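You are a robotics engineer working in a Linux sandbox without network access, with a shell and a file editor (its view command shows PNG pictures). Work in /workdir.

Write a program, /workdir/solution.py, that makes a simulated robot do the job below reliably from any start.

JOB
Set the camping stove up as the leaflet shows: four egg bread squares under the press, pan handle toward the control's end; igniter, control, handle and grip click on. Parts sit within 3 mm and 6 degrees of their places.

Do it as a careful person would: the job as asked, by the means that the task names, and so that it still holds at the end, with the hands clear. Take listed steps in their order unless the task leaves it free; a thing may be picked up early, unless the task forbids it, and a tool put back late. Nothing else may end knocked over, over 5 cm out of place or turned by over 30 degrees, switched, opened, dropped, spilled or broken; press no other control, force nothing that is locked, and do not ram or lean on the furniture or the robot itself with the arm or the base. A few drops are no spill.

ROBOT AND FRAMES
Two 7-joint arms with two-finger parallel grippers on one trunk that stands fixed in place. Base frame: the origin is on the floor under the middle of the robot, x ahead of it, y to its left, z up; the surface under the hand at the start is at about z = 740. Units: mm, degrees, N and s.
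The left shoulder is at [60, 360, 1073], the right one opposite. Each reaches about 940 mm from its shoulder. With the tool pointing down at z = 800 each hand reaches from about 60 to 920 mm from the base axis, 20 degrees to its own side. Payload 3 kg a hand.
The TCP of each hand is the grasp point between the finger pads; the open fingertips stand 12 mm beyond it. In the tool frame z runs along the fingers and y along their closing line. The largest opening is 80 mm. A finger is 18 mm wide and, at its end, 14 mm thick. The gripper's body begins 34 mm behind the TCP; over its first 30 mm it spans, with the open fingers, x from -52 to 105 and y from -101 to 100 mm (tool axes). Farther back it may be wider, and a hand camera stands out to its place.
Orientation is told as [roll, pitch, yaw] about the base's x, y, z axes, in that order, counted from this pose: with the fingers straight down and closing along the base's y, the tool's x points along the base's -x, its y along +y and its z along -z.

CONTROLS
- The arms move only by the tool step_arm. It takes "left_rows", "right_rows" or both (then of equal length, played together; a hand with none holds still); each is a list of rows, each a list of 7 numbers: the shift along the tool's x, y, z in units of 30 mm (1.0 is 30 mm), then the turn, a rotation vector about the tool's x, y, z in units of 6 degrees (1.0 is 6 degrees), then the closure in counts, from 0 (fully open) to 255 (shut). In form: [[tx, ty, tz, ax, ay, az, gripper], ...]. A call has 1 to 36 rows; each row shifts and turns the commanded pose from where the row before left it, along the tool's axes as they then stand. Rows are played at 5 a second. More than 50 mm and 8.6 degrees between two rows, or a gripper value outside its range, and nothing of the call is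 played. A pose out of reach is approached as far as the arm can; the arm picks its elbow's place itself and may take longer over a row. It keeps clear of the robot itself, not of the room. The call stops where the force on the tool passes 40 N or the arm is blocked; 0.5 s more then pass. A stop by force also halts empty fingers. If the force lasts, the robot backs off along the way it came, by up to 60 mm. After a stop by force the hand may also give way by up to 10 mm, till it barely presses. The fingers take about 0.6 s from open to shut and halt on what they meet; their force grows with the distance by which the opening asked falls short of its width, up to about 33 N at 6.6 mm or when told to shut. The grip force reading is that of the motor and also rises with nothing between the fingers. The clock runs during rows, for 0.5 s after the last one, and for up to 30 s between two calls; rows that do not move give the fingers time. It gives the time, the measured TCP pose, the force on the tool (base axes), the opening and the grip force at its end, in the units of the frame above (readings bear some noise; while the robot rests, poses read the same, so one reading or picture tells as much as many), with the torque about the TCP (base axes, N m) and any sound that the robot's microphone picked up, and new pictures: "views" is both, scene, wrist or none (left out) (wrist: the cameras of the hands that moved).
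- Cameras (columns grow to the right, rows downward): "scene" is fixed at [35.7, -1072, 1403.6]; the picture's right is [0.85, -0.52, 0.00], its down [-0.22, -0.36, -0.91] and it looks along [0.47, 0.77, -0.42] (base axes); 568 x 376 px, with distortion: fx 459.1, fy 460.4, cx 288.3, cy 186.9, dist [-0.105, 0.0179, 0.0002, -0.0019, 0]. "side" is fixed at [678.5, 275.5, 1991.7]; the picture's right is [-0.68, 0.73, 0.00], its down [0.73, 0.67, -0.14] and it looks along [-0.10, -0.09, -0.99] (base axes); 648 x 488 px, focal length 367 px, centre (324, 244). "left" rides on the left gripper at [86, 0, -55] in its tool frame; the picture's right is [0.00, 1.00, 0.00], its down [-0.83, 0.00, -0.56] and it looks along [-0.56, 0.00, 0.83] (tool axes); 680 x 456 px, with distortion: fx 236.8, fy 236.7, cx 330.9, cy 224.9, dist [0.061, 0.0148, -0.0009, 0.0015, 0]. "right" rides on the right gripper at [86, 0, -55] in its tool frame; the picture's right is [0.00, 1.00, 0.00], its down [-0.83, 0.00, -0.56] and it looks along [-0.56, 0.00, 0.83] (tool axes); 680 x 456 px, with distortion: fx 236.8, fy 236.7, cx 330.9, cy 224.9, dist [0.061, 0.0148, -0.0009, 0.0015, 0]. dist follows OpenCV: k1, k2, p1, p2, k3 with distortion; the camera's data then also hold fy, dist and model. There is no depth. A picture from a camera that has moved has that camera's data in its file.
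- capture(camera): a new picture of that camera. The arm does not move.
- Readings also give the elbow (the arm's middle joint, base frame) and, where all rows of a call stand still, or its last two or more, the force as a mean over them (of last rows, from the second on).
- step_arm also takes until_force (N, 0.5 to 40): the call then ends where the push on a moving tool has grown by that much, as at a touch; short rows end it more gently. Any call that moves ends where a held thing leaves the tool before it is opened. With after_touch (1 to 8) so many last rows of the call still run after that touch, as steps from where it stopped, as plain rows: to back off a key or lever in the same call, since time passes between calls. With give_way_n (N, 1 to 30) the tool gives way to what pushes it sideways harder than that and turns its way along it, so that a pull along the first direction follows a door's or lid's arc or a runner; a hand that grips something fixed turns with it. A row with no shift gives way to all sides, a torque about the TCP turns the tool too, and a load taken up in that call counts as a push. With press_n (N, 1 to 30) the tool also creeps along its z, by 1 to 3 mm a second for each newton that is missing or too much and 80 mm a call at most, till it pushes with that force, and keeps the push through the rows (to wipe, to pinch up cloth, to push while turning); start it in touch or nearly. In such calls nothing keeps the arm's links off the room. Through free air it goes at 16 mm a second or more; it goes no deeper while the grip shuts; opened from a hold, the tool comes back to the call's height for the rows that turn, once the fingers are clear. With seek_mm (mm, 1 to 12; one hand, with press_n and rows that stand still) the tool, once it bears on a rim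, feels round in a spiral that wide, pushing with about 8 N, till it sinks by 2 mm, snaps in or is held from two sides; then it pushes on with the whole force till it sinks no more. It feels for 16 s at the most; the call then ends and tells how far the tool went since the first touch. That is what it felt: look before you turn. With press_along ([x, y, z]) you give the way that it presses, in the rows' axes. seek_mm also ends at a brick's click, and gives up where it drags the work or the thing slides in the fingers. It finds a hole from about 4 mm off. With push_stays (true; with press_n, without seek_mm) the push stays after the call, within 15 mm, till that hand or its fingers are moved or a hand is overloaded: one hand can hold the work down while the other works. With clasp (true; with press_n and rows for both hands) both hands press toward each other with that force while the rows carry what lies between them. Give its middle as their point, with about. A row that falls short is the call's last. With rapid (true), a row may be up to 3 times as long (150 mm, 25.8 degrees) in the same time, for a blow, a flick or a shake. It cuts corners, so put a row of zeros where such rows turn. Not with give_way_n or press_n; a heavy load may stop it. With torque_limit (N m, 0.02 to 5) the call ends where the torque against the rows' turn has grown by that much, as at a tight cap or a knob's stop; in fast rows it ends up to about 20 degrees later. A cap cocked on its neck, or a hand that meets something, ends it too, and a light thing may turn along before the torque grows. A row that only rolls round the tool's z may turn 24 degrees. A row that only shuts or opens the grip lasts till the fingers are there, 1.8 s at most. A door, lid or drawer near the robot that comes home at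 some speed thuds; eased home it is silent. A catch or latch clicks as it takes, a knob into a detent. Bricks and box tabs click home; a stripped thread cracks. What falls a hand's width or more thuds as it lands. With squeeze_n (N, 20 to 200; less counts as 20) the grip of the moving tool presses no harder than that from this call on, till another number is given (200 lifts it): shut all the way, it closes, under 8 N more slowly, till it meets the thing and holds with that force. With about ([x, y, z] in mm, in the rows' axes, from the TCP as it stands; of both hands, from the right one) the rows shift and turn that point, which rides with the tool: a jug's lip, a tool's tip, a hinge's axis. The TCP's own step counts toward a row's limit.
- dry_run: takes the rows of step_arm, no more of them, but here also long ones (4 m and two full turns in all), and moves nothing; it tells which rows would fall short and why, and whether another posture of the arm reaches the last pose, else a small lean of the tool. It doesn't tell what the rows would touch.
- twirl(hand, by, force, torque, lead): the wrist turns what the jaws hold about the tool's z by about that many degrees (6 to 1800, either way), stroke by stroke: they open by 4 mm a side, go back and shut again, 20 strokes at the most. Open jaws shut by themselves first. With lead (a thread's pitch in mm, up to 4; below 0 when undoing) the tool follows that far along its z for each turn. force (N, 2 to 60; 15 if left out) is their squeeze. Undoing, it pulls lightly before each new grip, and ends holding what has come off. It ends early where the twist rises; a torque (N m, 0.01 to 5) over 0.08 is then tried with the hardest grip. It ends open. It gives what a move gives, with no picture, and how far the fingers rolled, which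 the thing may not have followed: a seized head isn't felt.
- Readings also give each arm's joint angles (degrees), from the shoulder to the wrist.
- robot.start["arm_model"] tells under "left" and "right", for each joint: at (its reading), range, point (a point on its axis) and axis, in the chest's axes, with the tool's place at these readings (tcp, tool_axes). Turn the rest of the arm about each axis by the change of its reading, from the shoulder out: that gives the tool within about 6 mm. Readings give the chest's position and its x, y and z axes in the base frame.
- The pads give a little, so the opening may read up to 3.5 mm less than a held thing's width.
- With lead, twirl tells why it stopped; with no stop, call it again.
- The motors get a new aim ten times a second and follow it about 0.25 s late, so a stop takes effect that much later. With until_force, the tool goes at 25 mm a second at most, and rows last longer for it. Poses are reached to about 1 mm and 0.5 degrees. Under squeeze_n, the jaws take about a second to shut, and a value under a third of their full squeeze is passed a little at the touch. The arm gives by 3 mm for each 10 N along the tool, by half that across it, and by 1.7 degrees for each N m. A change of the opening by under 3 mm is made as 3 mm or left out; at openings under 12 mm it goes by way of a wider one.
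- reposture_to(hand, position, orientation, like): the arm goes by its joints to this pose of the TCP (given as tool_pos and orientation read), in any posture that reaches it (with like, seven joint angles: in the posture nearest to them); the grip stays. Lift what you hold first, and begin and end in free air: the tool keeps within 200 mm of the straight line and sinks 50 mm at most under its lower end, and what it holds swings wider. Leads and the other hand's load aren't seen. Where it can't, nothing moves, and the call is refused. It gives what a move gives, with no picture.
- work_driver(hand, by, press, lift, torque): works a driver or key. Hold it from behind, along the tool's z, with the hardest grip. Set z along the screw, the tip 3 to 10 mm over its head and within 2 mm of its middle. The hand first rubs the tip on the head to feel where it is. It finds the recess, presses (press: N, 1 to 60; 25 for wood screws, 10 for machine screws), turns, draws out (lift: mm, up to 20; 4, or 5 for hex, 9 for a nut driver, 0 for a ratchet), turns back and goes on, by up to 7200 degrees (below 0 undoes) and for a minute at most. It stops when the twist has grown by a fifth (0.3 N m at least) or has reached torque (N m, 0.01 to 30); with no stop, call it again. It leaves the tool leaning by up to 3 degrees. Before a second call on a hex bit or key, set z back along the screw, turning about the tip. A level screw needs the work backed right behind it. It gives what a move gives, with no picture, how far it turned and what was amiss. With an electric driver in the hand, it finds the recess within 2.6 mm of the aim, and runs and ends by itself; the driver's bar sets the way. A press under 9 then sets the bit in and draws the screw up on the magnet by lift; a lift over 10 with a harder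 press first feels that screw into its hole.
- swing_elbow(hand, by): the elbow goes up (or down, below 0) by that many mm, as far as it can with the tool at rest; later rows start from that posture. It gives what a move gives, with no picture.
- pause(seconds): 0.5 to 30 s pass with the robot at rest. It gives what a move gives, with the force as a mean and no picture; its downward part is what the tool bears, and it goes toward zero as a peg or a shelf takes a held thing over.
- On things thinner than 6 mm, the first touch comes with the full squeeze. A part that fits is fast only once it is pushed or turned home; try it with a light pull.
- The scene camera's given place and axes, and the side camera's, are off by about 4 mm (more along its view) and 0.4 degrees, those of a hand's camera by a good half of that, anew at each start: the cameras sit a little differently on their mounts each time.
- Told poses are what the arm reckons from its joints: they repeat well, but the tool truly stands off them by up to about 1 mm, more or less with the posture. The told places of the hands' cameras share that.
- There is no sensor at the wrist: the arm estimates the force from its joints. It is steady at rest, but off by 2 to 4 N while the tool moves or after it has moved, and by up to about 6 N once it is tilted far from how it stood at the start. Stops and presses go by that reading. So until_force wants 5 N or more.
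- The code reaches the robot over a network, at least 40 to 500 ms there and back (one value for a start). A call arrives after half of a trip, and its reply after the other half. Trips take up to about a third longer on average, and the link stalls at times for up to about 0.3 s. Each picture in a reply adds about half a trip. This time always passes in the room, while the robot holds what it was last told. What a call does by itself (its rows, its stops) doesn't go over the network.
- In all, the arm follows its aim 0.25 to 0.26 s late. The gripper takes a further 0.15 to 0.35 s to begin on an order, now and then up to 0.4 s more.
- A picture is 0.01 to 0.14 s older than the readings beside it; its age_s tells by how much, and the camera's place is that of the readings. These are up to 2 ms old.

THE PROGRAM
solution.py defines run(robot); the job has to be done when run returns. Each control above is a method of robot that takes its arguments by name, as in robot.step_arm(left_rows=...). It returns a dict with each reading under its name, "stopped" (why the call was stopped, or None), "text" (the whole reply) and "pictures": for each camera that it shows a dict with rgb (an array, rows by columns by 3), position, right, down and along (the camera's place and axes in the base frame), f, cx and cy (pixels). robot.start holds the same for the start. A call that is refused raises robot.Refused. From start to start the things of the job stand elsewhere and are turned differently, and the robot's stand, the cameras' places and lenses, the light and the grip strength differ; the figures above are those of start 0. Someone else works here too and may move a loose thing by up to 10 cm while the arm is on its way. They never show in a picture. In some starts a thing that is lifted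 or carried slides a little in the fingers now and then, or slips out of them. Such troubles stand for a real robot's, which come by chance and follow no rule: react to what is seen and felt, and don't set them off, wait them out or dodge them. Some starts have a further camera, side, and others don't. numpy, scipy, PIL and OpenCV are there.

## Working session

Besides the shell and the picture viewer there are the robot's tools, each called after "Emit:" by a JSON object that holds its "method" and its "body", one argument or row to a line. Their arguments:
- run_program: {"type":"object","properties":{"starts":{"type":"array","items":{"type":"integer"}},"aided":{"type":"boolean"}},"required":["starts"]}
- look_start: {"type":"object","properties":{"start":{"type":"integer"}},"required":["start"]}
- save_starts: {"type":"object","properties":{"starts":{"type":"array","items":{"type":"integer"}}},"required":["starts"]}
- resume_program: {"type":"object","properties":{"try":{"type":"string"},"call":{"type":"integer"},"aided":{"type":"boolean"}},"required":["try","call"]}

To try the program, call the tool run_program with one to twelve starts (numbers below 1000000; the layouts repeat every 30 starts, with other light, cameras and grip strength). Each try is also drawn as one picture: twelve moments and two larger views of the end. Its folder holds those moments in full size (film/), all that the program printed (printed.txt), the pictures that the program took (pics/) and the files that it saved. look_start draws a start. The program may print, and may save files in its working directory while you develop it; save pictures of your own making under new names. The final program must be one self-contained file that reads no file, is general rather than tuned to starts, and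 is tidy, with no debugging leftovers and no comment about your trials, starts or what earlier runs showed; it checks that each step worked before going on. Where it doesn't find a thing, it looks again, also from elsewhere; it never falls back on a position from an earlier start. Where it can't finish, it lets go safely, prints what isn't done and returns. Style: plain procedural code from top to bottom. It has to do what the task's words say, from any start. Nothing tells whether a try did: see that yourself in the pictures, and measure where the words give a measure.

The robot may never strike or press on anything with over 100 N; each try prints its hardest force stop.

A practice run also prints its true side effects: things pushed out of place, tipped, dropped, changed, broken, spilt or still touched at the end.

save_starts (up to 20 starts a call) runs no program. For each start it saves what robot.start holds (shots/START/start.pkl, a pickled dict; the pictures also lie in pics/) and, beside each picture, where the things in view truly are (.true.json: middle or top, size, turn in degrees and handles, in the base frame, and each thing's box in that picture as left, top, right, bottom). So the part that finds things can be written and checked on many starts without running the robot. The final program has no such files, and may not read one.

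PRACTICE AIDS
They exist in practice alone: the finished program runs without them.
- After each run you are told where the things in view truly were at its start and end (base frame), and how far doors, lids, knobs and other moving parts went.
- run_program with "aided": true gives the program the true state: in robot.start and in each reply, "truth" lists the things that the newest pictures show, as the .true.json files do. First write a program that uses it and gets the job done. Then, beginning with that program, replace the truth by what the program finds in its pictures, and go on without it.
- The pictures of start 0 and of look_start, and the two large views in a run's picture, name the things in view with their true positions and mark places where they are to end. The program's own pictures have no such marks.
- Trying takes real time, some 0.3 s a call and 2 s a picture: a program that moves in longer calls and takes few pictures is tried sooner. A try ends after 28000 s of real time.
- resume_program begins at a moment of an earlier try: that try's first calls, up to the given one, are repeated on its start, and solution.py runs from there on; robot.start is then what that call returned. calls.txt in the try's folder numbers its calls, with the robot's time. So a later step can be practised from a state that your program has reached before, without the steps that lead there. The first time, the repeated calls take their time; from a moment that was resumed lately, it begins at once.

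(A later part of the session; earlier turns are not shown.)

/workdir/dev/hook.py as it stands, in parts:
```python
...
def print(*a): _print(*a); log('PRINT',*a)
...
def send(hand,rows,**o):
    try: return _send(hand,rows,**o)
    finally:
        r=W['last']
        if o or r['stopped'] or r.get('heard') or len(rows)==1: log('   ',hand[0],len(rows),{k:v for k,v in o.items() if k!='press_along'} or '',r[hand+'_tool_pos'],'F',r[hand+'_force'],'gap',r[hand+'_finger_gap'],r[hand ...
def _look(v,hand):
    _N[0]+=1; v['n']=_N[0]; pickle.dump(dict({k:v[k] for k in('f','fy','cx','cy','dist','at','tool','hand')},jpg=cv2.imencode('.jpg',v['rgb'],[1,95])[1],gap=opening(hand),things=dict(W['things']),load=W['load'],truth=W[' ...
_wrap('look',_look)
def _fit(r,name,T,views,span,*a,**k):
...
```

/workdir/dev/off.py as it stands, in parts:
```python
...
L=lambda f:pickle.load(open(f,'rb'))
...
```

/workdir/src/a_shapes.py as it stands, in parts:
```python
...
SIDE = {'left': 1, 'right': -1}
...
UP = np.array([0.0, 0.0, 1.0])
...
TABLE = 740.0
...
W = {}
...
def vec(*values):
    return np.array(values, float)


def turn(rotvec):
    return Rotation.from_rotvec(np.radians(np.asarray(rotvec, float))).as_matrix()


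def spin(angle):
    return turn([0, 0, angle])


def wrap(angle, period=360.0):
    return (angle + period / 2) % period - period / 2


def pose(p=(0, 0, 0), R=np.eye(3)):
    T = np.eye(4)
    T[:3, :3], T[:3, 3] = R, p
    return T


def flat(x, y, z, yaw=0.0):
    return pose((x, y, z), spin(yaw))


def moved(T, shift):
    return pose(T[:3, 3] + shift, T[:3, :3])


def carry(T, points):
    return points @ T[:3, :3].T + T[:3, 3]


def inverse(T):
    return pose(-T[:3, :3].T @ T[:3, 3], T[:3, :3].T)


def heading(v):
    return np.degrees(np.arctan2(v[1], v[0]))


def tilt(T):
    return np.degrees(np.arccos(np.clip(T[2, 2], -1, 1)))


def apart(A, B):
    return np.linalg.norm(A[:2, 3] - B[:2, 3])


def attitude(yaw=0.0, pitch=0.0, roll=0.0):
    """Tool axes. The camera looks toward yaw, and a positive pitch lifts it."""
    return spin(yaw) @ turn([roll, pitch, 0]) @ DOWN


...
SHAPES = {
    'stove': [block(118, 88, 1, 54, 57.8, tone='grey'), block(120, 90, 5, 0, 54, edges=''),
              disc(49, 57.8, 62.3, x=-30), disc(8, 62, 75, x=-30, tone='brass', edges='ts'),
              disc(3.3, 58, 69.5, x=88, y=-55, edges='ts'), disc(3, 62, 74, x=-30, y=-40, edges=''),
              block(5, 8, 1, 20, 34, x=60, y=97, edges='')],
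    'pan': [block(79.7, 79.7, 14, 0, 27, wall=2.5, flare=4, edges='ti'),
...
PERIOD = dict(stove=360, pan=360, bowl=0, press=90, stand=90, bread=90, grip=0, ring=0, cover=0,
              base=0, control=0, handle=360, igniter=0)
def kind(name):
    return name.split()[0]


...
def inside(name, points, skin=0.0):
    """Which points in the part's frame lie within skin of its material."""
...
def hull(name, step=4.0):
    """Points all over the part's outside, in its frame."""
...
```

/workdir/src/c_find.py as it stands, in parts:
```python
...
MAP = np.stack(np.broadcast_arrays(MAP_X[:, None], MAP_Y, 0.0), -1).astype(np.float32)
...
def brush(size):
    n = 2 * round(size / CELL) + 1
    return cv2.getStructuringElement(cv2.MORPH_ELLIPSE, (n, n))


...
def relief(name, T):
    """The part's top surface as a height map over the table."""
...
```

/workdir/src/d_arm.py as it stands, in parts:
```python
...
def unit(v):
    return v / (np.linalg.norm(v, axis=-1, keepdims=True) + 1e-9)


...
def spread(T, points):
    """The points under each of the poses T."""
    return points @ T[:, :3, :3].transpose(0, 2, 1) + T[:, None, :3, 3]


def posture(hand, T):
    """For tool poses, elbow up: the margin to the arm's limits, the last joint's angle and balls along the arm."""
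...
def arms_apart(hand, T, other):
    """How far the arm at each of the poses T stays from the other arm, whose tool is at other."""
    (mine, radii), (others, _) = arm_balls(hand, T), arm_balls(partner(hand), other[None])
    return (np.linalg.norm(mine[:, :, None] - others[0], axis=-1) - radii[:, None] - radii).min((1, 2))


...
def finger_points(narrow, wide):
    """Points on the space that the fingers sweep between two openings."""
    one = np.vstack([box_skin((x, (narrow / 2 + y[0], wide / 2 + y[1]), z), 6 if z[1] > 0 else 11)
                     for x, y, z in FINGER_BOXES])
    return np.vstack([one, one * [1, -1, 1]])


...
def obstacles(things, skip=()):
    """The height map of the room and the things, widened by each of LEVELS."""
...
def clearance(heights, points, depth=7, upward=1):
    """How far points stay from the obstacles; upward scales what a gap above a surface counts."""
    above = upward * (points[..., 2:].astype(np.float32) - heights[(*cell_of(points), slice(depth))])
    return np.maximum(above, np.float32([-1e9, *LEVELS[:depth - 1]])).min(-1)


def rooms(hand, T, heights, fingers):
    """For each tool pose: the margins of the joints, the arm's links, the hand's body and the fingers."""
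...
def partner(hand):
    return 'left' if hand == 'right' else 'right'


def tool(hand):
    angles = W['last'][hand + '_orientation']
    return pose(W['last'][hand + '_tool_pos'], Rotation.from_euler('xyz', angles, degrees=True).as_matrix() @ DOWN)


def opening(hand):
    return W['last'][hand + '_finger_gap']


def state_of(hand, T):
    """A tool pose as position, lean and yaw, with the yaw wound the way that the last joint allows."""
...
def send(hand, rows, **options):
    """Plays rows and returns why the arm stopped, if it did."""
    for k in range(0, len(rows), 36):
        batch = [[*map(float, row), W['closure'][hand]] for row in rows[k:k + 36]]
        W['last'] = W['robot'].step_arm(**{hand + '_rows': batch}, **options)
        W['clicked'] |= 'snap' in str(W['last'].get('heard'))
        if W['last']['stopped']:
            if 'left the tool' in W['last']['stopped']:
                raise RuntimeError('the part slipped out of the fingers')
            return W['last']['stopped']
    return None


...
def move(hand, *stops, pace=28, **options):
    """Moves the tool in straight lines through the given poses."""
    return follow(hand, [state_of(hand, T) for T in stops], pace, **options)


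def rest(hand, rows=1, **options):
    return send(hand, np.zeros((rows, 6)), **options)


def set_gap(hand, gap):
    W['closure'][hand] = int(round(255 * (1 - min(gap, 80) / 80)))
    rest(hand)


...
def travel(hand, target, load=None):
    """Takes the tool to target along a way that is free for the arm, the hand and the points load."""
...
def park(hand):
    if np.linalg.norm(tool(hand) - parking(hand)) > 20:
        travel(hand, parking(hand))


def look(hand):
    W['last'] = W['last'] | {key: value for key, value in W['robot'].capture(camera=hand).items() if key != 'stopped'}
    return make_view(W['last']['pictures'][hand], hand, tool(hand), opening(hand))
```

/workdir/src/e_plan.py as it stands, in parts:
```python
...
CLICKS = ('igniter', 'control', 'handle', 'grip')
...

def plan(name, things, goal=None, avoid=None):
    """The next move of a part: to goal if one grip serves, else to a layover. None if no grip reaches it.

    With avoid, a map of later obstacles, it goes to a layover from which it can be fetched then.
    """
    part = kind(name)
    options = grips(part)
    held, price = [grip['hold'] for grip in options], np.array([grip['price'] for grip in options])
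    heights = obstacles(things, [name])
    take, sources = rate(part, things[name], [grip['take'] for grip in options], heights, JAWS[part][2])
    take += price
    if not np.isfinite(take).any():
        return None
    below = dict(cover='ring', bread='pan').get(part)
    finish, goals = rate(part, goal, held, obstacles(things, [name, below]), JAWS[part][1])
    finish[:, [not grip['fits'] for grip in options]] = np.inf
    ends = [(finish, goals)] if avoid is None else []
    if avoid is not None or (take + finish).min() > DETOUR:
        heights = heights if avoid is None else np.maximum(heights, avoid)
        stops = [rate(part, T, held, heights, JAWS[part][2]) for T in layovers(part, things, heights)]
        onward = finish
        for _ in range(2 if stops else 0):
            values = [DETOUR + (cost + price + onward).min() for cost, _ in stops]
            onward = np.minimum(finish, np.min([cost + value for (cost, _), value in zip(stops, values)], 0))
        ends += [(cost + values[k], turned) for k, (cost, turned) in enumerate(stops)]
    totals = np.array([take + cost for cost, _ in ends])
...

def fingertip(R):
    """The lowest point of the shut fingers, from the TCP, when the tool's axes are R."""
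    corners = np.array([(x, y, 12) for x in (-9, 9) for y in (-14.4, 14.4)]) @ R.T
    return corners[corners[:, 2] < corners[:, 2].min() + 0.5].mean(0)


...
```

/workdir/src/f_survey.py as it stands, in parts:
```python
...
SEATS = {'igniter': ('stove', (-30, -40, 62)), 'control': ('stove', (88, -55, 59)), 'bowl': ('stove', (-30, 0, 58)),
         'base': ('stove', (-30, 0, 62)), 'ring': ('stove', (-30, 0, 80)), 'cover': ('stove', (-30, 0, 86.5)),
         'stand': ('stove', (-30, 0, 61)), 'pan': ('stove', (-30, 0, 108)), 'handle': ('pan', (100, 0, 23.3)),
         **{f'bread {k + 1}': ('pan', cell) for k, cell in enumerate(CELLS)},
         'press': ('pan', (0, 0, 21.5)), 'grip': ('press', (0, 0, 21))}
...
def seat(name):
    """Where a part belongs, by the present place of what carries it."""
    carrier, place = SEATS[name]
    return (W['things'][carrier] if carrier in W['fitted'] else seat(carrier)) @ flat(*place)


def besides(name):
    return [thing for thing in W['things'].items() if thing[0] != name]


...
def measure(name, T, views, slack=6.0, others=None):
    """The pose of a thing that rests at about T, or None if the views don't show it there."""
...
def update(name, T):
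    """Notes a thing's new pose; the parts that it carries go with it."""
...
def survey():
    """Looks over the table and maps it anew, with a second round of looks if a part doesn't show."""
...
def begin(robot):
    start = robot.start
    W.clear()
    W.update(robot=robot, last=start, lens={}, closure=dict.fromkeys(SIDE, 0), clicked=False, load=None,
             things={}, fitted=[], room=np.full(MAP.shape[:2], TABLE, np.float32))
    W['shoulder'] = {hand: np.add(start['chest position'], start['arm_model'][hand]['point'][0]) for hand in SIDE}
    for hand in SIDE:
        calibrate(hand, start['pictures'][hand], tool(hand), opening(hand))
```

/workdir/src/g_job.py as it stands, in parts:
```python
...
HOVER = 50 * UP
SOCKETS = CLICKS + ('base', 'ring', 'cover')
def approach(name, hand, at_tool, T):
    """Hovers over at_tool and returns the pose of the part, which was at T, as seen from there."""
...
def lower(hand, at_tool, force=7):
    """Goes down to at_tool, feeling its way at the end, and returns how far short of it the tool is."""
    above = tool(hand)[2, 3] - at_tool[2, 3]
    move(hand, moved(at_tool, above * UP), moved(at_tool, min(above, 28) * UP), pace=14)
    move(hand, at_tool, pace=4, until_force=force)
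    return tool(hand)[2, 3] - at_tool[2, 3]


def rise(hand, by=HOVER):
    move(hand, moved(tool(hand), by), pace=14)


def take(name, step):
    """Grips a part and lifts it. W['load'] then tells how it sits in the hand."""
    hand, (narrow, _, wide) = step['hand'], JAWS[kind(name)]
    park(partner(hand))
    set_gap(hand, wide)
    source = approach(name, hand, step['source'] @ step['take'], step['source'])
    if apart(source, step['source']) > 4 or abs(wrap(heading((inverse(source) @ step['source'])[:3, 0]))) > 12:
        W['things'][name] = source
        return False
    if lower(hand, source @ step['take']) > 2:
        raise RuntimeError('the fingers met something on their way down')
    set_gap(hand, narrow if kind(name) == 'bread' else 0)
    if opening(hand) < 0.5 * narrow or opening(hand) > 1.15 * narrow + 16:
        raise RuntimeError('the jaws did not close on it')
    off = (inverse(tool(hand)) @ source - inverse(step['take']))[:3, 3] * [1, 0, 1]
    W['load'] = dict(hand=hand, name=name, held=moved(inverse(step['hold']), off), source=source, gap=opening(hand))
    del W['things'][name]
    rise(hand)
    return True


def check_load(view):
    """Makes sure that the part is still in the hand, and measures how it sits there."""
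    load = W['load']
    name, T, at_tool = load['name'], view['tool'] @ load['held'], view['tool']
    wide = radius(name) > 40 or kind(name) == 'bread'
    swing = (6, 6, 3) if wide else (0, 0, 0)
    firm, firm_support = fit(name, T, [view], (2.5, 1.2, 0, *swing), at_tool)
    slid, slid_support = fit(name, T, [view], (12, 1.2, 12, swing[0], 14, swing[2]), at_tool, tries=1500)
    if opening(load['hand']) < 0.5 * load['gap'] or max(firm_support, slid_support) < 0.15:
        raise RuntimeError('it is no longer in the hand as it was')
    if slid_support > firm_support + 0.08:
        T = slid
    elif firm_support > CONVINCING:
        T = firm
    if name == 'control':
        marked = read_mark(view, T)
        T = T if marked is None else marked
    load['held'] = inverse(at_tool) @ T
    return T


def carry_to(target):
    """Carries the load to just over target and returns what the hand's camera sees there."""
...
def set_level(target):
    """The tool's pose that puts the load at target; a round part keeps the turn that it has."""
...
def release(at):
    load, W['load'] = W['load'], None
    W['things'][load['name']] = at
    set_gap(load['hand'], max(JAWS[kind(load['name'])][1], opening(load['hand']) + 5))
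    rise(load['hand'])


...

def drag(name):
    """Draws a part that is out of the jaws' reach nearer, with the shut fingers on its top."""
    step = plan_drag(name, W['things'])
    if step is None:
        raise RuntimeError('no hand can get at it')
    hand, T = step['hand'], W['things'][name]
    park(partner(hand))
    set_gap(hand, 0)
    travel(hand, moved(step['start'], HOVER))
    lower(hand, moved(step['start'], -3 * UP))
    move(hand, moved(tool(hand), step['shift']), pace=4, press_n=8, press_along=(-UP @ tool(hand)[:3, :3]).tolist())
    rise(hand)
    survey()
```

Emit:
{"method": "run_program", "body": {
  "starts": [4,3,10,0],
  "aided": true
}}

```text
start 4: the program ran to its end; ended at 54 s after 26 calls; force stops 0; side effects: none; picture: runs/016_start4/film.png
truly, at the start (base frame, mm): camping stove middle [606.0, 56.0, 778.0], turned -97.0 degrees; drip bowl middle [615.0, 510.0, 747.0], turned 74.0 degrees; burner base middle [707.0, -199.0, 751.0], turned 67.0 degrees; flame ring middle [538.0, -198.0, 745.0], turned -11.0 degrees; flame cover middle [935.0, -267.0, 747.0], turned 68.0 degrees; pot stand middle [910.0, 535.0, 763.0], turned 29.0 degrees; griddle pan middle [636.0, 295.0, 756.0], turned 0.0 degrees; egg bread square middle [789.0, 182.0, 749.0], turned 25.0 degrees; egg bread square middle [785.0, 103.0, 749.0], turned -88.0 degrees; egg bread square middle [803.0, 17.0, 749.0], turned -79.0 degrees; egg bread square middle [773.0, -55.0, 749.0], turned -79.0 degrees; bread press middle [847.0, 332.0, 757.0], turned 74.0 degrees; igniter middle [801.0, -240.0, 747.0], turned 137.0 degrees; gas control middle [696.0, -296.0, 750.0], turned -117.0 degrees; griddle handle middle [547.0, -121.0, 748.0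], turned -12.0 degrees; press grip middle [804.0, -165.0, 753.0], turned -126.0 degrees
truly, at the end (base frame, mm): camping stove middle [606.0, 56.0, 778.0], turned -97.0 degrees; drip bowl middle [615.0, 510.0, 747.0], turned 74.0 degrees; burner base middle [707.0, -199.0, 751.0], turned 67.0 degrees; flame ring middle [538.0, -198.0, 745.0], turned -11.0 degrees; flame cover middle [892.0, -259.0, 747.0], turned 69.0 degrees; pot stand middle [910.0, 535.0, 763.0], turned 29.0 degrees; griddle pan middle [636.0, 295.0, 756.0], turned 0.0 degrees; egg bread square middle [789.0, 182.0, 749.0], turned 25.0 degrees; egg bread square middle [785.0, 103.0, 749.0], turned -88.0 degrees; egg bread square middle [803.0, 17.0, 749.0], turned -79.0 degrees; egg bread square middle [773.0, -55.0, 749.0], turned -79.0 degrees; bread press middle [847.0, 332.0, 757.0], turned 74.0 degrees; igniter middle [801.0, -240.0, 747.0], turned 137.0 degrees; gas control middle [696.0, -296.0, 750.0], turned -117.0 degrees; griddle handle middle [547.0, -121.0, 748.0], turned -12.0 degrees; press grip middle [804.0, -165.0, 753.0], turned -126.0 degrees

start 3: the program ran to its end; ended at 63 s after 26 calls; force stops 0; side effects: none; picture: runs/016_start3/film.png
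truly, at the start (base frame, mm): camping stove middle [652.0, 58.0, 778.0], turned -90.0 degrees; drip bowl middle [635.0, 526.0, 747.0], turned -99.0 degrees; burner base middle [552.0, -148.0, 751.0], turned -51.0 degrees; flame ring middle [451.0, -23.0, 745.0], turned -36.0 degrees; flame cover middle [761.0, -190.0, 747.0], turned -98.0 degrees; pot stand middle [839.0, 508.0, 763.0], turned -90.0 degrees; griddle pan middle [565.0, 311.0, 756.0], turned 168.0 degrees; egg bread square middle [802.0, 175.0, 749.0], turned -84.0 degrees; egg bread square middle [795.0, 94.0, 749.0], turned -83.0 degrees; egg bread square middle [802.0, 19.0, 749.0], turned -87.0 degrees; egg bread square middle [800.0, -113.0, 749.0], turned -99.0 degrees; bread press middle [792.0, 320.0, 757.0], turned 75.0 degrees; igniter middle [450.0, -232.0, 747.0], turned 119.0 degrees; gas control middle [786.0, -309.0, 750.0], turned 123.0 degrees; griddle handle middle [696.0, -241.0, 748.0], turned 93.0 degrees; press grip middle [892.0, -299.0, 753.0], turned -9.0 degrees
truly, at the end (base frame, mm): camping stove middle [652.0, 58.0, 778.0], turned -90.0 degrees; drip bowl middle [635.0, 526.0, 747.0], turned -99.0 degrees; burner base middle [552.0, -148.0, 751.0], turned -51.0 degrees; flame ring middle [451.0, -23.0, 745.0], turned -36.0 degrees; flame cover middle [761.0, -190.0, 747.0], turned -98.0 degrees; pot stand middle [839.0, 508.0, 763.0], turned -90.0 degrees; griddle pan middle [565.0, 311.0, 756.0], turned 168.0 degrees; egg bread square middle [802.0, 175.0, 749.0], turned -84.0 degrees; egg bread square middle [795.0, 94.0, 749.0], turned -83.0 degrees; egg bread square middle [802.0, 19.0, 749.0], turned -87.0 degrees; egg bread square middle [800.0, -113.0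, 749.0], turned -99.0 degrees; bread press middle [792.0, 320.0, 757.0], turned 75.0 degrees; igniter middle [450.0, -232.0, 747.0], turned 119.0 degrees; gas control middle [786.0, -309.0, 750.0], turned 123.0 degrees; griddle handle middle [696.0, -241.0, 748.0], turned 93.0 degrees; press grip middle [820.0, -284.0, 753.0], turned -9.0 degrees

start 10: the program ran to its end; ended at 58 s after 26 calls; force stops 0; side effects: none; picture: runs/016_start10/film.png
truly, at the start (base frame, mm): camping stove middle [632.0, 78.0, 778.0], turned -89.0 degrees; drip bowl middle [547.0, 510.0, 747.0], turned -90.0 degrees; burner base middle [558.0, -218.0, 751.0], turned -58.0 degrees; flame ring middle [392.0, -53.0, 745.0], turned -48.0 degrees; flame cover middle [700.0, -285.0, 747.0], turned -84.0 degrees; pot stand middle [854.0, 511.0, 763.0], turned -88.0 degrees; griddle pan middle [637.0, 295.0, 756.0], turned 0.0 degrees; egg bread square middle [779.0, 135.0, 749.0], turned -99.0 degrees; egg bread square middle [582.0, -126.0, 749.0], turned -93.0 degrees; egg bread square middle [701.0, -201.0, 749.0], turned 157.0 degrees; egg bread square middle [794.0, -19.0, 749.0], turned -172.0 degrees; bread press middle [823.0, 329.0, 757.0], turned -86.0 degrees; igniter middle [493.0, 51.0, 747.0], turned 29.0 degrees; gas control middle [776.0, -85.0, 750.0], turned -89.0 degrees; griddle handle middle [881.0, -284.0, 748.0], turned -142.0 degrees; press grip middle [772.0, -193.0, 753.0], turned 164.0 degrees
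truly, at the end (base frame, mm): camping stove middle [632.0, 78.0, 778.0], turned -89.0 degrees; drip bowl middle [547.0, 510.0, 747.0], turned -90.0 degrees; burner base middle [558.0, -218.0, 751.0], turned -58.0 degrees; flame ring middle [392.0, -53.0, 745.0], turned -48.0 degrees; flame cover middle [700.0, -285.0, 747.0], turned -84.0 degrees; pot stand middle [854.0, 511.0, 763.0], turned -88.0 degrees; griddle pan middle [637.0, 295.0, 756.0], turned 0.0 degrees; egg bread square middle [779.0, 135.0, 749.0], turned -99.0 degrees; egg bread square middle [582.0, -126.0, 749.0], turned -93.0 degrees; egg bread square middle [701.0, -201.0, 749.0], turned 157.0 degrees; egg bread square middle [794.0, -19.0, 749.0], turned -172.0 degrees; bread press middle [823.0, 329.0, 757.0], turned -86.0 degrees; igniter middle [493.0, 51.0, 747.0], turned 29.0 degrees; gas control middle [776.0, -85.0, 750.0], turned -89.0 degrees; griddle handle middle [793.0, -264.0, 748.0], turned -148.0 degrees; press grip middle [772.0, -193.0, 753.0], turned 164.0 degrees

start 0: the program ran to its end; ended at 54 s after 26 calls; force stops 0; side effects: none; picture: runs/016_start0/film.png
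truly, at the start (base frame, mm): camping stove middle [602.0, 65.0, 778.0], turned 179.0 degrees; drip bowl middle [574.0, 537.0, 747.0], turned -92.0 degrees; burner base middle [627.0, -206.0, 751.0], turned 85.0 degrees; flame ring middle [591.0, -105.0, 745.0], turned -22.0 degrees; flame cover middle [770.0, -264.0, 747.0], turned 65.0 degrees; pot stand middle [854.0, 519.0, 763.0], turned -160.0 degrees; griddle pan middle [508.0, 315.0, 756.0], turned 10.0 degrees; egg bread square middle [706.0, 320.0, 749.0], turned -178.0 degrees; egg bread square middle [773.0, 121.0, 749.0], turned -127.0 degrees; egg bread square middle [778.0, 25.0, 749.0], turned -80.0 degrees; egg bread square middle [752.0, -153.0, 749.0], turned -91.0 degrees; bread press middle [911.0, 309.0, 757.0], turned -170.0 degrees; igniter middle [389.0, -196.0, 747.0], turned -2.0 degrees; gas control middle [773.0, -58.0, 750.0], turned -67.0 degrees; griddle handle middle [441.0, -125.0, 748.0], turned 91.0 degrees; press grip middle [934.0, -266.0, 753.0], turned -136.0 degrees
truly, at the end (base frame, mm): camping stove middle [602.0, 65.0, 778.0], turned 179.0 degrees; drip bowl middle [574.0, 537.0, 747.0], turned -92.0 degrees; burner base middle [627.0, -206.0, 751.0], turned 85.0 degrees; flame ring middle [591.0, -105.0, 745.0], turned -22.0 degrees; flame cover middle [770.0, -264.0, 747.0], turned 65.0 degrees; pot stand middle [854.0, 519.0, 763.0], turned -160.0 degrees; griddle pan middle [508.0, 315.0, 756.0], turned 10.0 degrees; egg bread square middle [706.0, 320.0, 749.0], turned -178.0 degrees; egg bread square middle [773.0, 121.0, 749.0], turned -127.0 degrees; egg bread square middle [778.0, 25.0, 749.0], turned -80.0 degrees; egg bread square middle [752.0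, -153.0, 749.0], turned -91.0 degrees; bread press middle [911.0, 309.0, 757.0], turned -170.0 degrees; igniter middle [389.0, -196.0, 747.0], turned -2.0 degrees; gas control middle [773.0, -58.0, 750.0], turned -67.0 degrees; griddle handle middle [441.0, -125.0, 748.0], turned 91.0 degrees; press grip middle [939.0, -264.0, 753.0], turned -137.0 degrees
```

```bash
cd /workdir; for s in 4 3 10 0; do echo == $s; cut -c1-230 runs/016_start$s/log.txt | grep -v SURVEY | tail -7; done
```

```text
== 4
  18.3     r 1  [340.1, -380.2, 1019.8] F [-1.3, -0.7, -0.9] gap 80.0 0.0  
  26.2 DRAG cover ('right', array([ 929.1, -269.3,  771.4,    2.9,  -27.8,  -70. ]), array([-49.3,   8.2,   0. ]))
  39.0     r 1  [619.5, -399.3, 1009.3] F [0.3, -1.6, -0.7] gap 0.0 23.2  
  47.2     r 8 {'until_force': 7} [929.3, -269.6, 771.7] F [-1.8, -0.8, 4.4] gap 0.0 23.3  
  50.6     r 14 {'press_n': 8} [881.6, -261.8, 770.9] F [1.8, -0.8, 7.5] gap 0.0 22.9  
  53.6     r 1  [880.4, -261.1, 815.8] F [-0.2, -2.0, 0.0] gap 79.7 0.0  
  53.6 cover [ 933.9 -267.3  740. ] [([892.0, -259.0, 747.0], 69.0, 0, [740.0, 754.0])]
== 3
  21.6     r 1  [339.5, -380.0, 1019.8] F [-0.8, -1.1, -0.6] gap 80.1 0.0  
  30.8 DRAG grip ('right', array([ 905.1, -294.1,  782.2,    1.6,  -21.9, -100. ]), array([-78.4,  15.9,   0. ]))
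  44.4     r 1  [619.4, -400.2, 1009.6] F [0.5, 1.2, -0.6] gap 0.0 23.3  
  53.9     r 9 {'until_force': 7} [905.0, -294.5, 786.0] F [-1.2, 0.1, -0.9] gap 0.0 23.0  stopped in row 8 (right hand): the force on the tool changed by as much as was asked; the commanded pose now l
  58.9     r 21 {'press_n': 8} [829.6, -279.0, 783.0] F [3.8, -1.1, 7.4] gap 0.0 23.3  
  62.6     r 1  [827.8, -278.5, 826.7] F [-0.7, 0.3, -0.6] gap 79.6 0.0  
  62.6 grip [ 890.2 -298.3  740. ] [([820.0, -284.0, 753.0], -9.0, 0, [740.0, 766.0])]
== 10
  20.0     r 1  [340.2, -379.8, 1019.7] F [0.7, -1.2, 0.1] gap 79.9 0.1  
  28.1 DRAG handle ('right', array([ 915.2, -279.4,  770.6,    2. ,  -21.9,  -80. ]), array([-88.3,  17.5,   0. ]))
  41.1     r 1  [620.4, -400.2, 1011.2] F [-0.5, -1.3, 0.7] gap 0.0 22.9  
  49.4     r 9 {'until_force': 7} [915.0, -279.0, 774.1] F [0.0, -1.5, 0.7] gap 0.0 22.6  stopped in row 8 (right hand): the force on the tool changed by as much as was asked; the commanded pose now l
  54.8     r 24 {'press_n': 8} [827.5, -261.5, 773.8] F [0.3, -2.3, 8.0] gap 0.0 22.6  
  57.8     r 1  [827.1, -261.6, 819.0] F [1.3, -2.4, 0.6] gap 79.9 0.0  
  57.8 handle [ 923.1 -251.7  740. ] [([793.0, -264.0, 748.0], -148.0, 0, [740.0, 757.0])]
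== 0
  19.0     r 1  [340.3, -380.6, 1020.4] F [0.2, 1.2, 0.9] gap 79.9 0.0  
  27.1 DRAG grip ('right', array([ 937.8, -274.5,  783.7,    3.4,  -31.8,  -70. ]), array([-28.9,  -8. ,   0. ]))
  39.9     r 1  [620.0, -400.1, 1009.8] F [0.2, 1.9, 0.9] gap 0.0 22.6  
  48.3     r 8 {'until_force': 7} [938.2, -274.3, 783.1] F [0.4, 0.1, 3.9] gap 0.0 22.7  
  50.7     r 9 {'press_n': 8} [908.5, -283.2, 772.5] F [0.4, 0.9, 0.0] gap 0.0 22.3  
  53.7     r 1  [908.3, -283.0, 822.7] F [-0.4, 0.2, -0.1] gap 79.9 0.0  
  53.7 grip [ 931.5 -267.5  740. ] [([939.0, -264.0, 753.0], -137.0, 0, [740.0, 766.0])]
```

```bash
cd /workdir && python3 - <<'E'
s=open('/workdir/src/e_plan.py').read()
s=s[:s.index("def fingertip(R):")]+'''def fingertip(R, gap):
    """From the TCP, the lowest point of the shut fingers, or of the upper one if they are open."""
    upper = np.sign(R[2, 1] + 1e-9) * (gap / 2 + vec(0, 14.4))
    corners = np.array([(x, y, 12) for x in (-9, 9) for y in (upper if gap else (-14.4, 14.4))]) @ R.T
    return corners[corners[:, 2] < corners[:, 2].min() + 0.5].mean(0)


def plan_drag(name, things):
    """For a part that no grip reaches: how a fingertip on its top can draw it nearer.

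    The farther behind the part's middle the fingertip bears, the less it can tip it.
    """
    T, heights = things[name], obstacles(things, [name])
    top = relief(name, T)
    crest = top > top.max() - 2.5
    inner = cv2.erode(np.uint8(crest), brush(5)) > 0
    spots = np.dstack([MAP[..., :2], top])[inner if inner.any() else crest]
    middle = spots.mean(0)
    outside = carry(T, hull(name))
    outside = outside[outside[:, 2] > T[2, 3] + 4]
    best = dict(merit=-np.inf)
    for hand, bearing, gap in itertools.product(SIDE, (0, -25, 25, -60, 60), (0, 20, 27)):
        way = -spin(bearing) @ unit((middle - vec(450, 0.7 * middle[1], 0)) * [1, 1, 0])
        shifts = np.arange(0, 91, 10)[:, None] * way
        shifts = shifts[np.cumprod(clearance(heights, outside + shifts[:, None], 4).min(1) >= 0) > 0]
        axis = np.cross(unit((middle - W['shoulder'][hand]) * [1, 1, 0]), UP)
        leans = np.array([pose(-fingertip(R, gap), R) for angle in (0, 15, 20, 24, 28, 32, 36) for yaw in range(0, 360, 8)
                          for R in [turn(axis * angle) @ attitude(yaw)]])
        fingers = finger_points(gap, gap)
        for share in (0.85, 0.7, 0.5, 0.3, 0.1):
            depth, aside = (spots - middle) @ -way, np.abs(np.cross(spots - middle, way)[:, 2])
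            poses = leans + pose(spots[np.argmin(np.abs(depth - np.quantile(depth, share)) + 0.3 * aside)]) - np.eye(4)
            poses = poses[posture(hand, poses)[0] >= 0]
            points = carry(inverse(T), spread(poses, fingers))
            poses = poses[~(inside(name, points, 2) & (points @ T[2, :3] < middle[2] - T[2, 3] - 2)).any(1)]
            strokes = np.zeros(len(poses), int)
            for k, shift in enumerate(shifts):
                going = np.flatnonzero(strokes == k)
                joints, links, body, tips = rooms(hand, poses[going] + pose(shift) - np.eye(4), heights, fingers).T
                strokes[going[(joints >= 0) & (links >= 0) & (body >= 4) & (tips >= 2.5)]] += 1
            merit = strokes + 16 * share + 5 * poses[:, 2, 2] ** 2 - abs(bearing) / 20 - gap / 20
            for k in np.flatnonzero(strokes > 2):
                if merit[k] > best['merit']:
                    best = dict(merit=merit[k], hand=hand, gap=gap, start=poses[k], shift=shifts[strokes[k] - 1])
    return best if 'hand' in best else None
'''
open('/workdir/src/e_plan.py','w').write(s)
s=open('/workdir/src/g_job.py').read()
s=s[:s.index("def drag(name):")]+'''def drag(name):
    """Draws a part that is out of the jaws' reach nearer, with a fingertip on its top."""
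    step = plan_drag(name, W['things'])
    if step is None:
        raise RuntimeError('no hand can get at it')
    hand, T = step['hand'], W['things'][name]
    back = -20 * step['start'][:3, 2]
    park(partner(hand))
    set_gap(hand, step['gap'])
    seen = W['things'][name] = approach(name, hand, moved(step['start'], back), T)
    if apart(seen, T) > 2:
        return
    start = moved(step['start'], (seen - T)[:3, 3])
    if lower(hand, moved(start, back + 2 * UP)) > 2:
        raise RuntimeError('the fingers met something on their way down')
    move(hand, moved(start, 2 * UP), moved(start, -3 * UP), pace=3, until_force=6)
    down = (-UP @ tool(hand)[:3, :3]).tolist()
    strokes = int(np.linalg.norm(step['shift']) / 3)
    stroke = np.r_[step['shift'] @ tool(hand)[:3, :3] / 30 / strokes, 0, 0, 0]
    send(hand, [np.zeros(6)] * 6 + [stroke] * strokes, press_n=7, press_along=down)
    move(hand, moved(tool(hand), 3 * UP + back), moved(tool(hand), HOVER + back), pace=10)
    seen = measure(name, moved(seen, step['shift']), [look(hand)], 15)
    if seen is None:
        raise RuntimeError('it did not follow the fingers')
    W['things'][name] = seen
'''
open('/workdir/src/g_job.py','w').write(s)
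E
cat > tmp/p2.py <<'E'
exec(open('/workdir/dev/off.py').read())
W.update(L(glob.glob('runs/016_start0/w*.pkl')[0])); w0=(W['room'],W['things'])
for s,n in ((0,'grip'),(2,'control'),(4,'cover'),(10,'handle'),(3,'grip')):
    W['room'],things=L(f'tmp/world{s}.pkl') if s else w0; t0=time.time()
    if s==0: things[n]=flat(934,-266,740)
    p=plan_drag(n,things)
    print(s,n,things[n][:3,3],p and (p['hand'],p['gap'],state_of(p['hand'],p['start']),p['start'][:3,3]+fingertip(p['start'][:3,:3],p['gap']),p['shift']),time.time()-t0)
W['room'],things=L('tmp/world2.pkl'); H=obstacles(things)[...,0]; im=cv2.applyColorMap(np.uint8(np.clip((H-TABLE)*2.5,0,255)),cv2.COLORMAP_JET)[::-1,::-1][20:220,300:560]
H=np.maximum(w0[0],obstacles(w0[1])[...,0]*0); W['room']=w0[0]; H=obstacles(w0[1])[...,0]; im2=cv2.applyColorMap(np.uint8(np.clip((H-TABLE)*2.5,0,255)),cv2.COLORMAP_JET)[::-1,::-1][20:220,300:560]
cv2.imwrite('tmp/a.png',cv2.resize(np.hstack([im,im2]),None,fx=2.5,fy=2.5,interpolation=0))
E
python3 tmp/p2.py
```

```text
0 grip [ 934. -266.  740.] ('right', 27, array([ 925.66, -275.69,  770.26,    3.  ,  -27.84,  -72.  ]), array([ 940. , -262.5,  765. ]), array([-38.52, -10.79,   0.  ])) 1.9366881847381592
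2 control [ 931.96 -281.79  740.  ] ('right', 27, array([ 912.44, -294.01,  766.44,    1.78,  -19.92,  -80.  ]), array([ 927.5, -282.5,  759.5]), array([-88.65,  15.55,   0.  ])) 1.8430120944976807
4 cover [ 933.89 -267.33  740.  ] ('right', 20, array([ 908.76, -277.87,  762.31,    2.11,  -19.89,  -64.  ]), array([ 917.5, -265. ,  753.2]), array([-88.79,  14.72,   0.  ])) 1.6025359630584717
10 handle [ 922.42 -252.15  740.  ] ('right', 0, array([ 920.23, -274.67,  771.29,    2.15,  -23.9 ,  -72.  ]), array([ 910. , -270. ,  753.8]), array([-78.45,  15.67,   0.  ])) 1.9930260181427002
3 grip [ 890.09 -298.69  740.  ] ('right', 0, array([ 907.72, -292.93,  781.67,    1.47,  -19.95,  -96.  ]), array([ 897.5, -300. ,  765. ]), array([-88.19,  17.95,   0.  ])) 2.549837350845337
```

View /workdir/tmp/a.png

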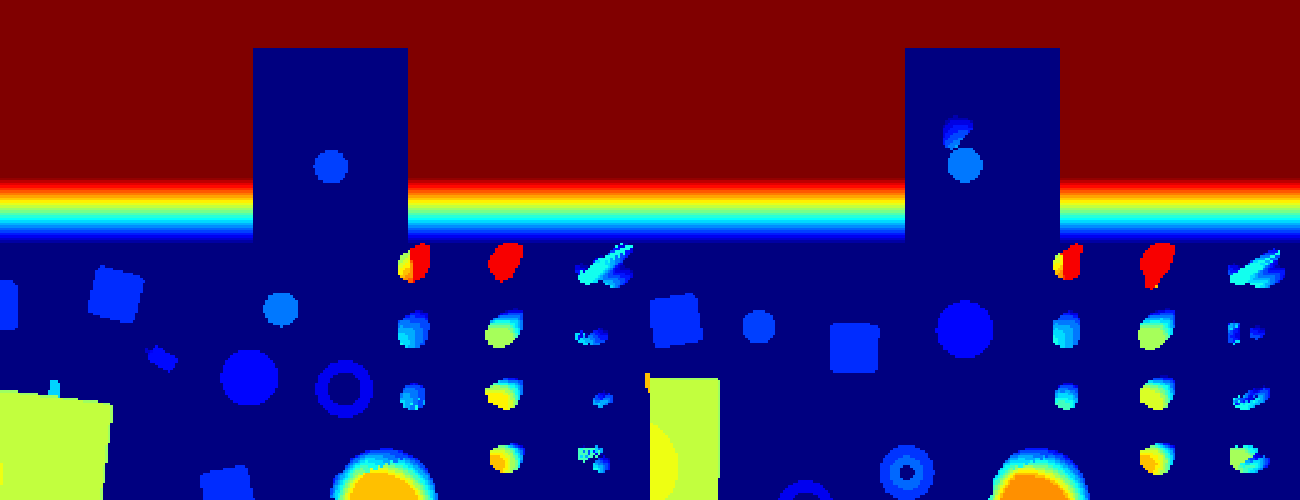

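```bash
cd /workdir; python3 - <<'E'
s=open('/workdir/src/e_plan.py').read()
s=s.replace('''def plan(name, things, goal=None, avoid=None):''','''def fingertip(R, gap):
    """From the TCP, the lowest point of the shut fingers, or of the upper one if they are open."""
    upper = np.sign(R[2, 1] + 1e-9) * (gap / 2 + vec(0, 14.4))
    corners = np.array([(x, y, 12) for x in (-9, 9) for y in (upper if gap else (-14.4, 14.4))]) @ R.T
    return corners[corners[:, 2] < corners[:, 2].min() + 0.5].mean(0)


def brace(hand, at_tool, heights):
    """How the other hand can hold the pan down while this one is at at_tool; None if it can't."""
    leans = [attitude(yaw, pitch) for yaw in range(0, 360, 15) for pitch in (0, 10, 20, -10)]
    poses = np.array([seat('pan') @ pose(vec(-42, y, 3.6) - fingertip(R, 0), R) for R in leans for y in (-22, 22)])
    joints, links, body, tips = rooms(partner(hand), poses + pose(4 * UP) - np.eye(4), heights, finger_points(0, 0)).T
    room = np.min([arms_apart(partner(hand), poses, moved(at_tool, up * UP)) for up in (-50, 0, 50)], 0)
    free = (joints >= 5) & (links >= 0) & (body >= 5) & (tips >= 2.5) & (room >= 12)
    return poses[np.argmax(np.where(free, np.minimum(room, 45) - 1000 * poses[:, 2, 2], -np.inf))] if free.any() else None


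def plan(name, things, goal, avoid=None):''')
a=s.rindex("def fingertip(R, gap):"); b=s.index("def plan_drag")
s=s[:a]+s[b:]
s=s.replace('''    ends = [(finish, goals)] if avoid is None else []
''','''    for side, k in np.argwhere(np.isfinite(finish)) if part == 'handle' else ():
        if brace(list(SIDE)[side], goals[side, k] @ held[k], heights) is None:
            finish[side, k] = np.inf
    ends = [(finish, goals)] if avoid is None else []
''')
open('/workdir/src/e_plan.py','w').write(s)
s=open('/workdir/src/d_arm.py').read()
s=s.replace('''        W['last'] = W['robot'].step_arm(**{hand + '_rows': batch}, **options)
''','''        try:
            W['last'] = W['robot'].step_arm(**{hand + '_rows': batch}, **options)
        except W['robot'].Refused as refusal:
            raise RuntimeError(f'a move was refused: {refusal}')
''')
s=s.replace('''            if 'left the tool' in W['last']['stopped']:
''','''            if 'left the tool' in W['last']['stopped']:
                W['load'] = None
''')
open('/workdir/src/d_arm.py','w').write(s)
s=open('/workdir/src/g_job.py').read()
s=s.replace('''    if opening(load['hand']) < 0.5 * load['gap'] or max(firm_support, slid_support) < 0.15:
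        raise RuntimeError('it is no longer in the hand as it was')
''','''    unseen = max(firm_support, slid_support) < 0.15
    if opening(load['hand']) < 0.5 * load['gap'] or (unseen and kind(name) == 'bread'):
        W['load'] = None
        raise RuntimeError('it is no longer in the hand')
    if unseen:
        raise RuntimeError('it has shifted in the hand')
''')
s=s.replace("source=source, gap=opening(hand))","gap=opening(hand),\n                     taken_at=tool(hand))")
open('/workdir/src/g_job.py','w').write(s)
E
cat > src/h_main.py <<'E'
# ---------------------------------------------------------------- fitting a part

def sight_carrier(name, view):
    """Measures anew the thing on which a part is centred."""
    carrier, load = SEATS[name][0], W['load']
    others = besides(carrier) + ([(name, view['tool'] @ load['held'])] if load else [])
    for slack in (2.5, 10):
        T = measure(carrier, W['things'][carrier], [view], slack, others)
        if T is not None:
            return update(carrier, T)
    raise RuntimeError(f'the {carrier} is no longer where it was')


def hold_pan_down(hand, at_tool):
    """The other hand leans on the pan, which the push on its tab would tip."""
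    spot = brace(hand, at_tool, obstacles(W['things']))
    if spot is None:
        raise RuntimeError('the other hand has no room to hold the pan')
    set_gap(partner(hand), 0)
    travel(partner(hand), moved(spot, HOVER))
    if lower(partner(hand), moved(spot, -2 * UP), 6) > 5:
        raise RuntimeError('the other hand did not reach the floor of the pan')
    rest(partner(hand), 6, press_n=20, press_along=downward(partner(hand)), push_stays=True)


def push_home(name, hand, at_tool):
    """Lowers a part into its socket, feeling for it if need be, and presses until it clicks if it should."""
    W['clicked'] = False
    if lower(hand, moved(at_tool, -2 * UP), 6) > 5.3:
        rest(hand, 3, press_n=12, press_along=downward(hand), seek_mm=5)
    if tool(hand)[2, 3] - at_tool[2, 3] > 3.3 and not W['clicked']:
        raise RuntimeError('it did not go into its place')
    for force in (10, 15, 20, 25, 30) if name in CLICKS else ():
        if not W['clicked']:
            rest(hand, 6, press_n=force, press_along=downward(hand))
    if name in CLICKS and not W['clicked']:
        raise RuntimeError('it did not click')


def misfit(name):
    """A part's shift from its seat, in the seat's axes, and its turn."""
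    miss = inverse(seat(name)) @ W['things'][name]
    period = 360 if name == 'control' else PERIOD[kind(name)]
    return miss[:2, 3], wrap(heading(miss[:3, 0]), period) if period else 0.0


def inspect(name, hand):
    """Measures a part that has been let go of, and what it is centred on."""
    view = look(hand)
    sight_carrier(name, view)
    seen = measure(name, W['things'][name], [view])
    if seen is None:
        raise RuntimeError('it is not where it was put')
    W['things'][name] = seen


def nudge(name, hand, outward):
    """Pushes a bread out to its place with one pad, while the other finger hangs outside the pan."""
    place = seat(name)
    along = place[:3, :3] @ outward
    near_face = (carry(inverse(place) @ W['things'][name], hull(name)) @ outward).min()
    end = place[:3, 3] + (40 - SHAPES['bread'][0]['a']) * along + 19 * UP
    poses = np.array([pose(end, attitude(heading(along) + yaw, pitch)) for yaw in (-90, 90) for pitch in (0, 10, -10)])
    joints, links, body, _ = rooms(hand, poses, obstacles(W['things']), finger_points(80, 80)).T
    cost = np.linalg.norm(poses[:, :3, :3] - tool(hand)[:3, :3], axis=(1, 2)) + 30 * poses[:, 2, 2]
    cost[(joints < 2) | (links < 0) | (body < 5)] = np.inf
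    if not np.isfinite(cost).any():
        raise RuntimeError('the hand has no room to push it into place')
    end = poses[np.argmin(cost)]
    start = moved(end, (near_face + SHAPES['bread'][0]['a'] - 3) * along)
    set_gap(hand, 80)
    travel(hand, moved(start, HOVER))
    if lower(hand, start, 5) > 2:
        raise RuntimeError('the fingers met something on their way down')
    move(hand, end, pace=1.5)
    move(hand, moved(end, -3 * along), moved(end, HOVER - 3 * along), pace=10)
    W['things'][name] = moved(W['things'][name], ((place - W['things'][name])[:3, 3] @ along) * along)
    inspect(name, hand)


def square_up(name, hand):
    for _ in range(4):
        shift, angle = misfit(name)
        outward = np.sign(SEATS[name][1][:2])
        axis = np.argmin(shift * outward)
        if (shift * outward)[axis] > -1.3 and abs(angle) < 3:
            return
        nudge(name, hand, np.eye(3)[axis] * outward[axis])


def install(name, step):
    """Puts the load in its place, lets go and tells whether it sits well."""
    hand, part = step['hand'], kind(name)
    offset = inverse(seat(name)) @ step['target']
    if part == 'bread':
        # A finger doesn't fit between a bread in its place and the wall, so it is set down short of it.
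        closing = np.abs((offset @ step['hold'])[:3, 1]).round()
        offset = moved(offset, -4.5 * closing * np.sign(SEATS[name][1]))
    sight_carrier(name, carry_to(seat(name) @ offset))
    at_tool = set_level(seat(name) @ offset)
    if part == 'handle':
        hold_pan_down(hand, at_tool)
        view = look(hand)
        check_load(view)
        sight_carrier(name, view)
        at_tool = set_level(seat(name) @ offset)
    if part in SOCKETS:
        push_home(name, hand, at_tool)
    elif lower(hand, moved(at_tool, -(0.3 if part == 'bread' else 3) * UP), 5) > 7:
        raise RuntimeError('it met something on its way down')
    release(seat(name) @ offset)
    if part in CLICKS:
        W['fitted'].append(name)
    if part == 'handle':
        rise(partner(hand))
        park(partner(hand))
    inspect(name, hand)
    if part == 'bread':
        square_up(name, hand)
    shift, angle = misfit(name)
    if part not in CLICKS and np.linalg.norm(shift) < SLACK.get(part, 2.2) and abs(angle) < TWIST.get(part, 4):
        W['fitted'].append(name)


SLACK = dict(pan=1.3, stand=1.8, press=1.6, bowl=1.8)
TWIST = dict(pan=0.7)


# ---------------------------------------------------------------- the job

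def pick_bread(name):
    """Gives the name of the next bread to the loose one that is easiest to fetch."""
    things = W['things']
    loose = [other for other in things if kind(other) == 'bread' and other not in W['fitted']]
    steps = [plan(other, things, seat(name)) for other in loose]
    inside_pan = [things[other][2, 3] > TABLE + 80 for other in loose]
    if loose:
        best = loose[np.argmin([(step['cost'] if step else 999) - 1000 * there for step, there in zip(steps, inside_pan)])]
        T = things.pop(best)
        if name in things:
            things[best] = things[name]
        things[name] = T


def advance(name):
    """Makes the next move with a part and tells whether it is in its place."""
    if name in W['fitted']:
        return True
    if kind(name) == 'bread':
        pick_bread(name)
    if name not in W['things'] or 'stove' not in W['fitted']:
        raise RuntimeError('it is nowhere to be seen')
    step = plan(name, W['things'], seat(name))
    if step is None:
        drag(name)
    elif take(name, step):
        install(name, step) if step['final'] else set_down(step['target'])
    return name in W['fitted']


def make_way(_):
    """Moves a part into the open that the growing stove would shut in; tells whether none is left."""
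    later = dict(W['things'])
    finished = {name: seat(name) for name in SEATS}
    for name in SEATS:
        if name in later and name not in W['fitted'] and name not in ('stand', 'pan'):
            step = plan(name, later, seat(name))
            if step is None or not step['final']:
                step = plan(name, W['things'], seat(name), obstacles(finished))
                if step is not None:
                    if take(name, step):
                        set_down(step['target'])
                    return False
        later[name] = finished[name]
    return True


def let_go():
    """Lifts both hands clear, and sets what one still holds back down where it was taken."""
    load = W['load']
    for hand in SIDE:
        if tool(hand)[2, 3] < 960:
            rise(hand, min(960 - tool(hand)[2, 3], 50) * UP)
    if load and W['load']:
        hand = load['hand']
        park(partner(hand))
        travel(hand, moved(load['taken_at'], HOVER), carry(load['held'], hull(load['name'], 8)))
        lower(hand, load['taken_at'], 5)
        release(load['taken_at'] @ load['held'])


def persist(action, name, moves):
    """Repeats an action until it is done. After any trouble the hands let go and the table is mapped anew."""
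    for _ in range(moves):
        try:
            if W['unsure']:
                let_go()
                survey()
                W['unsure'] = False
            if action(name):
                return True
        except RuntimeError as trouble:
            print(f'{name}: {trouble}')
            W['unsure'] = True
    return False


def withdraw(_):
    for hand in SIDE:
        set_gap(hand, 80) if tool(hand)[2, 3] > 950 else None
        park(hand)
    return True


def run(robot):
    begin(robot)
    for name in SEATS:
        if name == 'stand':
            persist(make_way, 'making way', 12)
        if not persist(advance, name, 12):
            break
    persist(withdraw, 'withdrawing', 3)
    left = [name for name in SEATS if name not in W['fitted']]
    print('Not done: ' + ', '.join(left) if left else 'The stove is set up.')
E
python3 - <<'E'
s=open('/workdir/src/g_job.py').read()
s=s.replace('''def rise(hand, by=HOVER):''','''def downward(hand):
    return (-UP @ tool(hand)[:3, :3]).tolist()


def rise(hand, by=HOVER):''')
s=s.replace("    down = (-UP @ tool(hand)[:3, :3]).tolist()\n","").replace("press_along=down)","press_along=downward(hand))")
open('/workdir/src/g_job.py','w').write(s)
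s=open('/workdir/src/f_survey.py').read()
s=s.replace("clicked=False, load=None,","clicked=False, load=None, unsure=True,")
open('/workdir/src/f_survey.py','w').write(s)
E
cat > tmp/p1.py <<'E'
exec(open('/workdir/dev/off.py').read())
d=L('shots/0/start.pkl'); W['shoulder']={h:np.array(d['arm_model'][h]['point'][0])+d['chest position'] for h in SIDE}
import os
def take(name,step):
    global line,cur; line+=f" {name[:4]}{name[-1] if ' ' in name else ''}"+f"[{step['hand'][0]} t{180-tilt(step['source']@step['take']):.0f} c{step['cost']:.0f}]"*int(step['cost']>7); cur=name; return True
def set_down(T): W['things'][cur]=T
def install(name,step): W['things'][name]=step['target']; W['fitted'].append(name)
def drag(name):
    global line; p=plan_drag(name,W['things']); line+=f' DRAG {name} {p and p["shift"].round()}'
    if p is None: line+=' *****'; W['things'][name]=seat(name); W['fitted'].append(name)
    else: W['things'][name]=moved(W['things'][name],p['shift'])
for s in map(int,sys.argv[1:]):
    W['room'],W['things']=L(f'tmp/world{s}.pkl'); W['fitted']=['stove']; W['unsure']=False; t0=time.time(); line=f'{s}:'
    for name in SEATS:
        if name=='stand': line+=' {'; persist(make_way,'w',12); line+=' }'
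        if not persist(advance,name,6): line+=' FAILED'; break
    print(line,f'{time.time()-t0:.0f}s')
E
python3 tmp/p1.py 1 2 3 4 5 6 7 8 9 10
```

```text
1: igni[l t42 c20] igni cont bowl base ring cove { } stan pan DRAG handle [-89. -15.   0.] hand[l t15 c20] hand brea1 brea2 brea3 DRAG bread 4 [-20.   1.   0.] DRAG bread 4 [-9. 18.  0.] DRAG bread 4 None ***** pres grip 12s
2: igni[r t15 c44] igni[r t42 c20] igni DRAG control [-89.  16.   0.] cont bowl base ring cove { hand[l t23 c27] brea1[l t15 c16] brea2[l t15 c19] brea3[r t15 c15] } stan pan hand brea1 brea2 brea3 brea4 pres grip 13s
3: igni[r t42 c21] igni cont bowl base ring cove { hand[r t10 c15] brea1[l t10 c24] grip[r t12 c26] } stan pan hand brea1 brea2 brea3 DRAG bread 4 [ -9. -18.   0.] DRAG bread 4 None ***** pres grip 12s
4: igni[r t30 c39] igni[r t42 c20] igni cont bowl base ring DRAG cover [-89.  15.   0.] cove { hand[l t12 c29] brea4[r t20 c16] } DRAG stand [-17. -88.   0.] stan pan hand brea1 brea2 brea3 brea4 pres grip 13s
5: igni[l t42 c25] igni cont bowl base ring cove { hand[r t15 c24] brea2[r t20 c16] } stan pan hand[l t10 c9] brea1 brea2 brea3 brea4 pres grip 9s
6: igni[r t0 c39] igni[l t42 c21] igni cont bowl base ring cove { hand[r t0 c14] brea2[l t5 c15] brea3[l t15 c16] brea4[r t15 c19] } stan pan hand brea1 brea2 brea3 brea4 pres grip 11s
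7: igni[l t42 c22] igni cont bowl base ring cove { } stan[l t5 c7] pan hand[r t17 c12] brea1 brea2 DRAG bread 3 [-49.  75.   0.] brea3 DRAG bread 4 [-30.  52.   0.] DRAG bread 4 [-18.  -9.   0.] DRAG bread 4 None ***** pres grip 13s
8: igni[r t30 c37] igni[r t42 c20] igni cont bowl base ring cove { hand[l t10 c16] brea1[l t15 c20] brea2[l t15 c20] } stan pan hand brea1 brea2 brea3 DRAG bread 4 [-18.   9.   0.] brea4[r t9 c26] brea4 pres grip 12s
9: igni[r t30 c53] igni[r t42 c20] igni cont bowl base ring cove { grip[r t10 c13] } stan pan hand brea1 brea2 brea3 brea4 pres[l t28 c9] grip 7s
10: igni[l t30 c52] igni[r t42 c20] igni cont bowl base ring cove { brea1[r t10 c17] } stan pan DRAG handle [-78.  16.   0.] hand brea1 brea2 brea3 brea4 pres grip 7s
```

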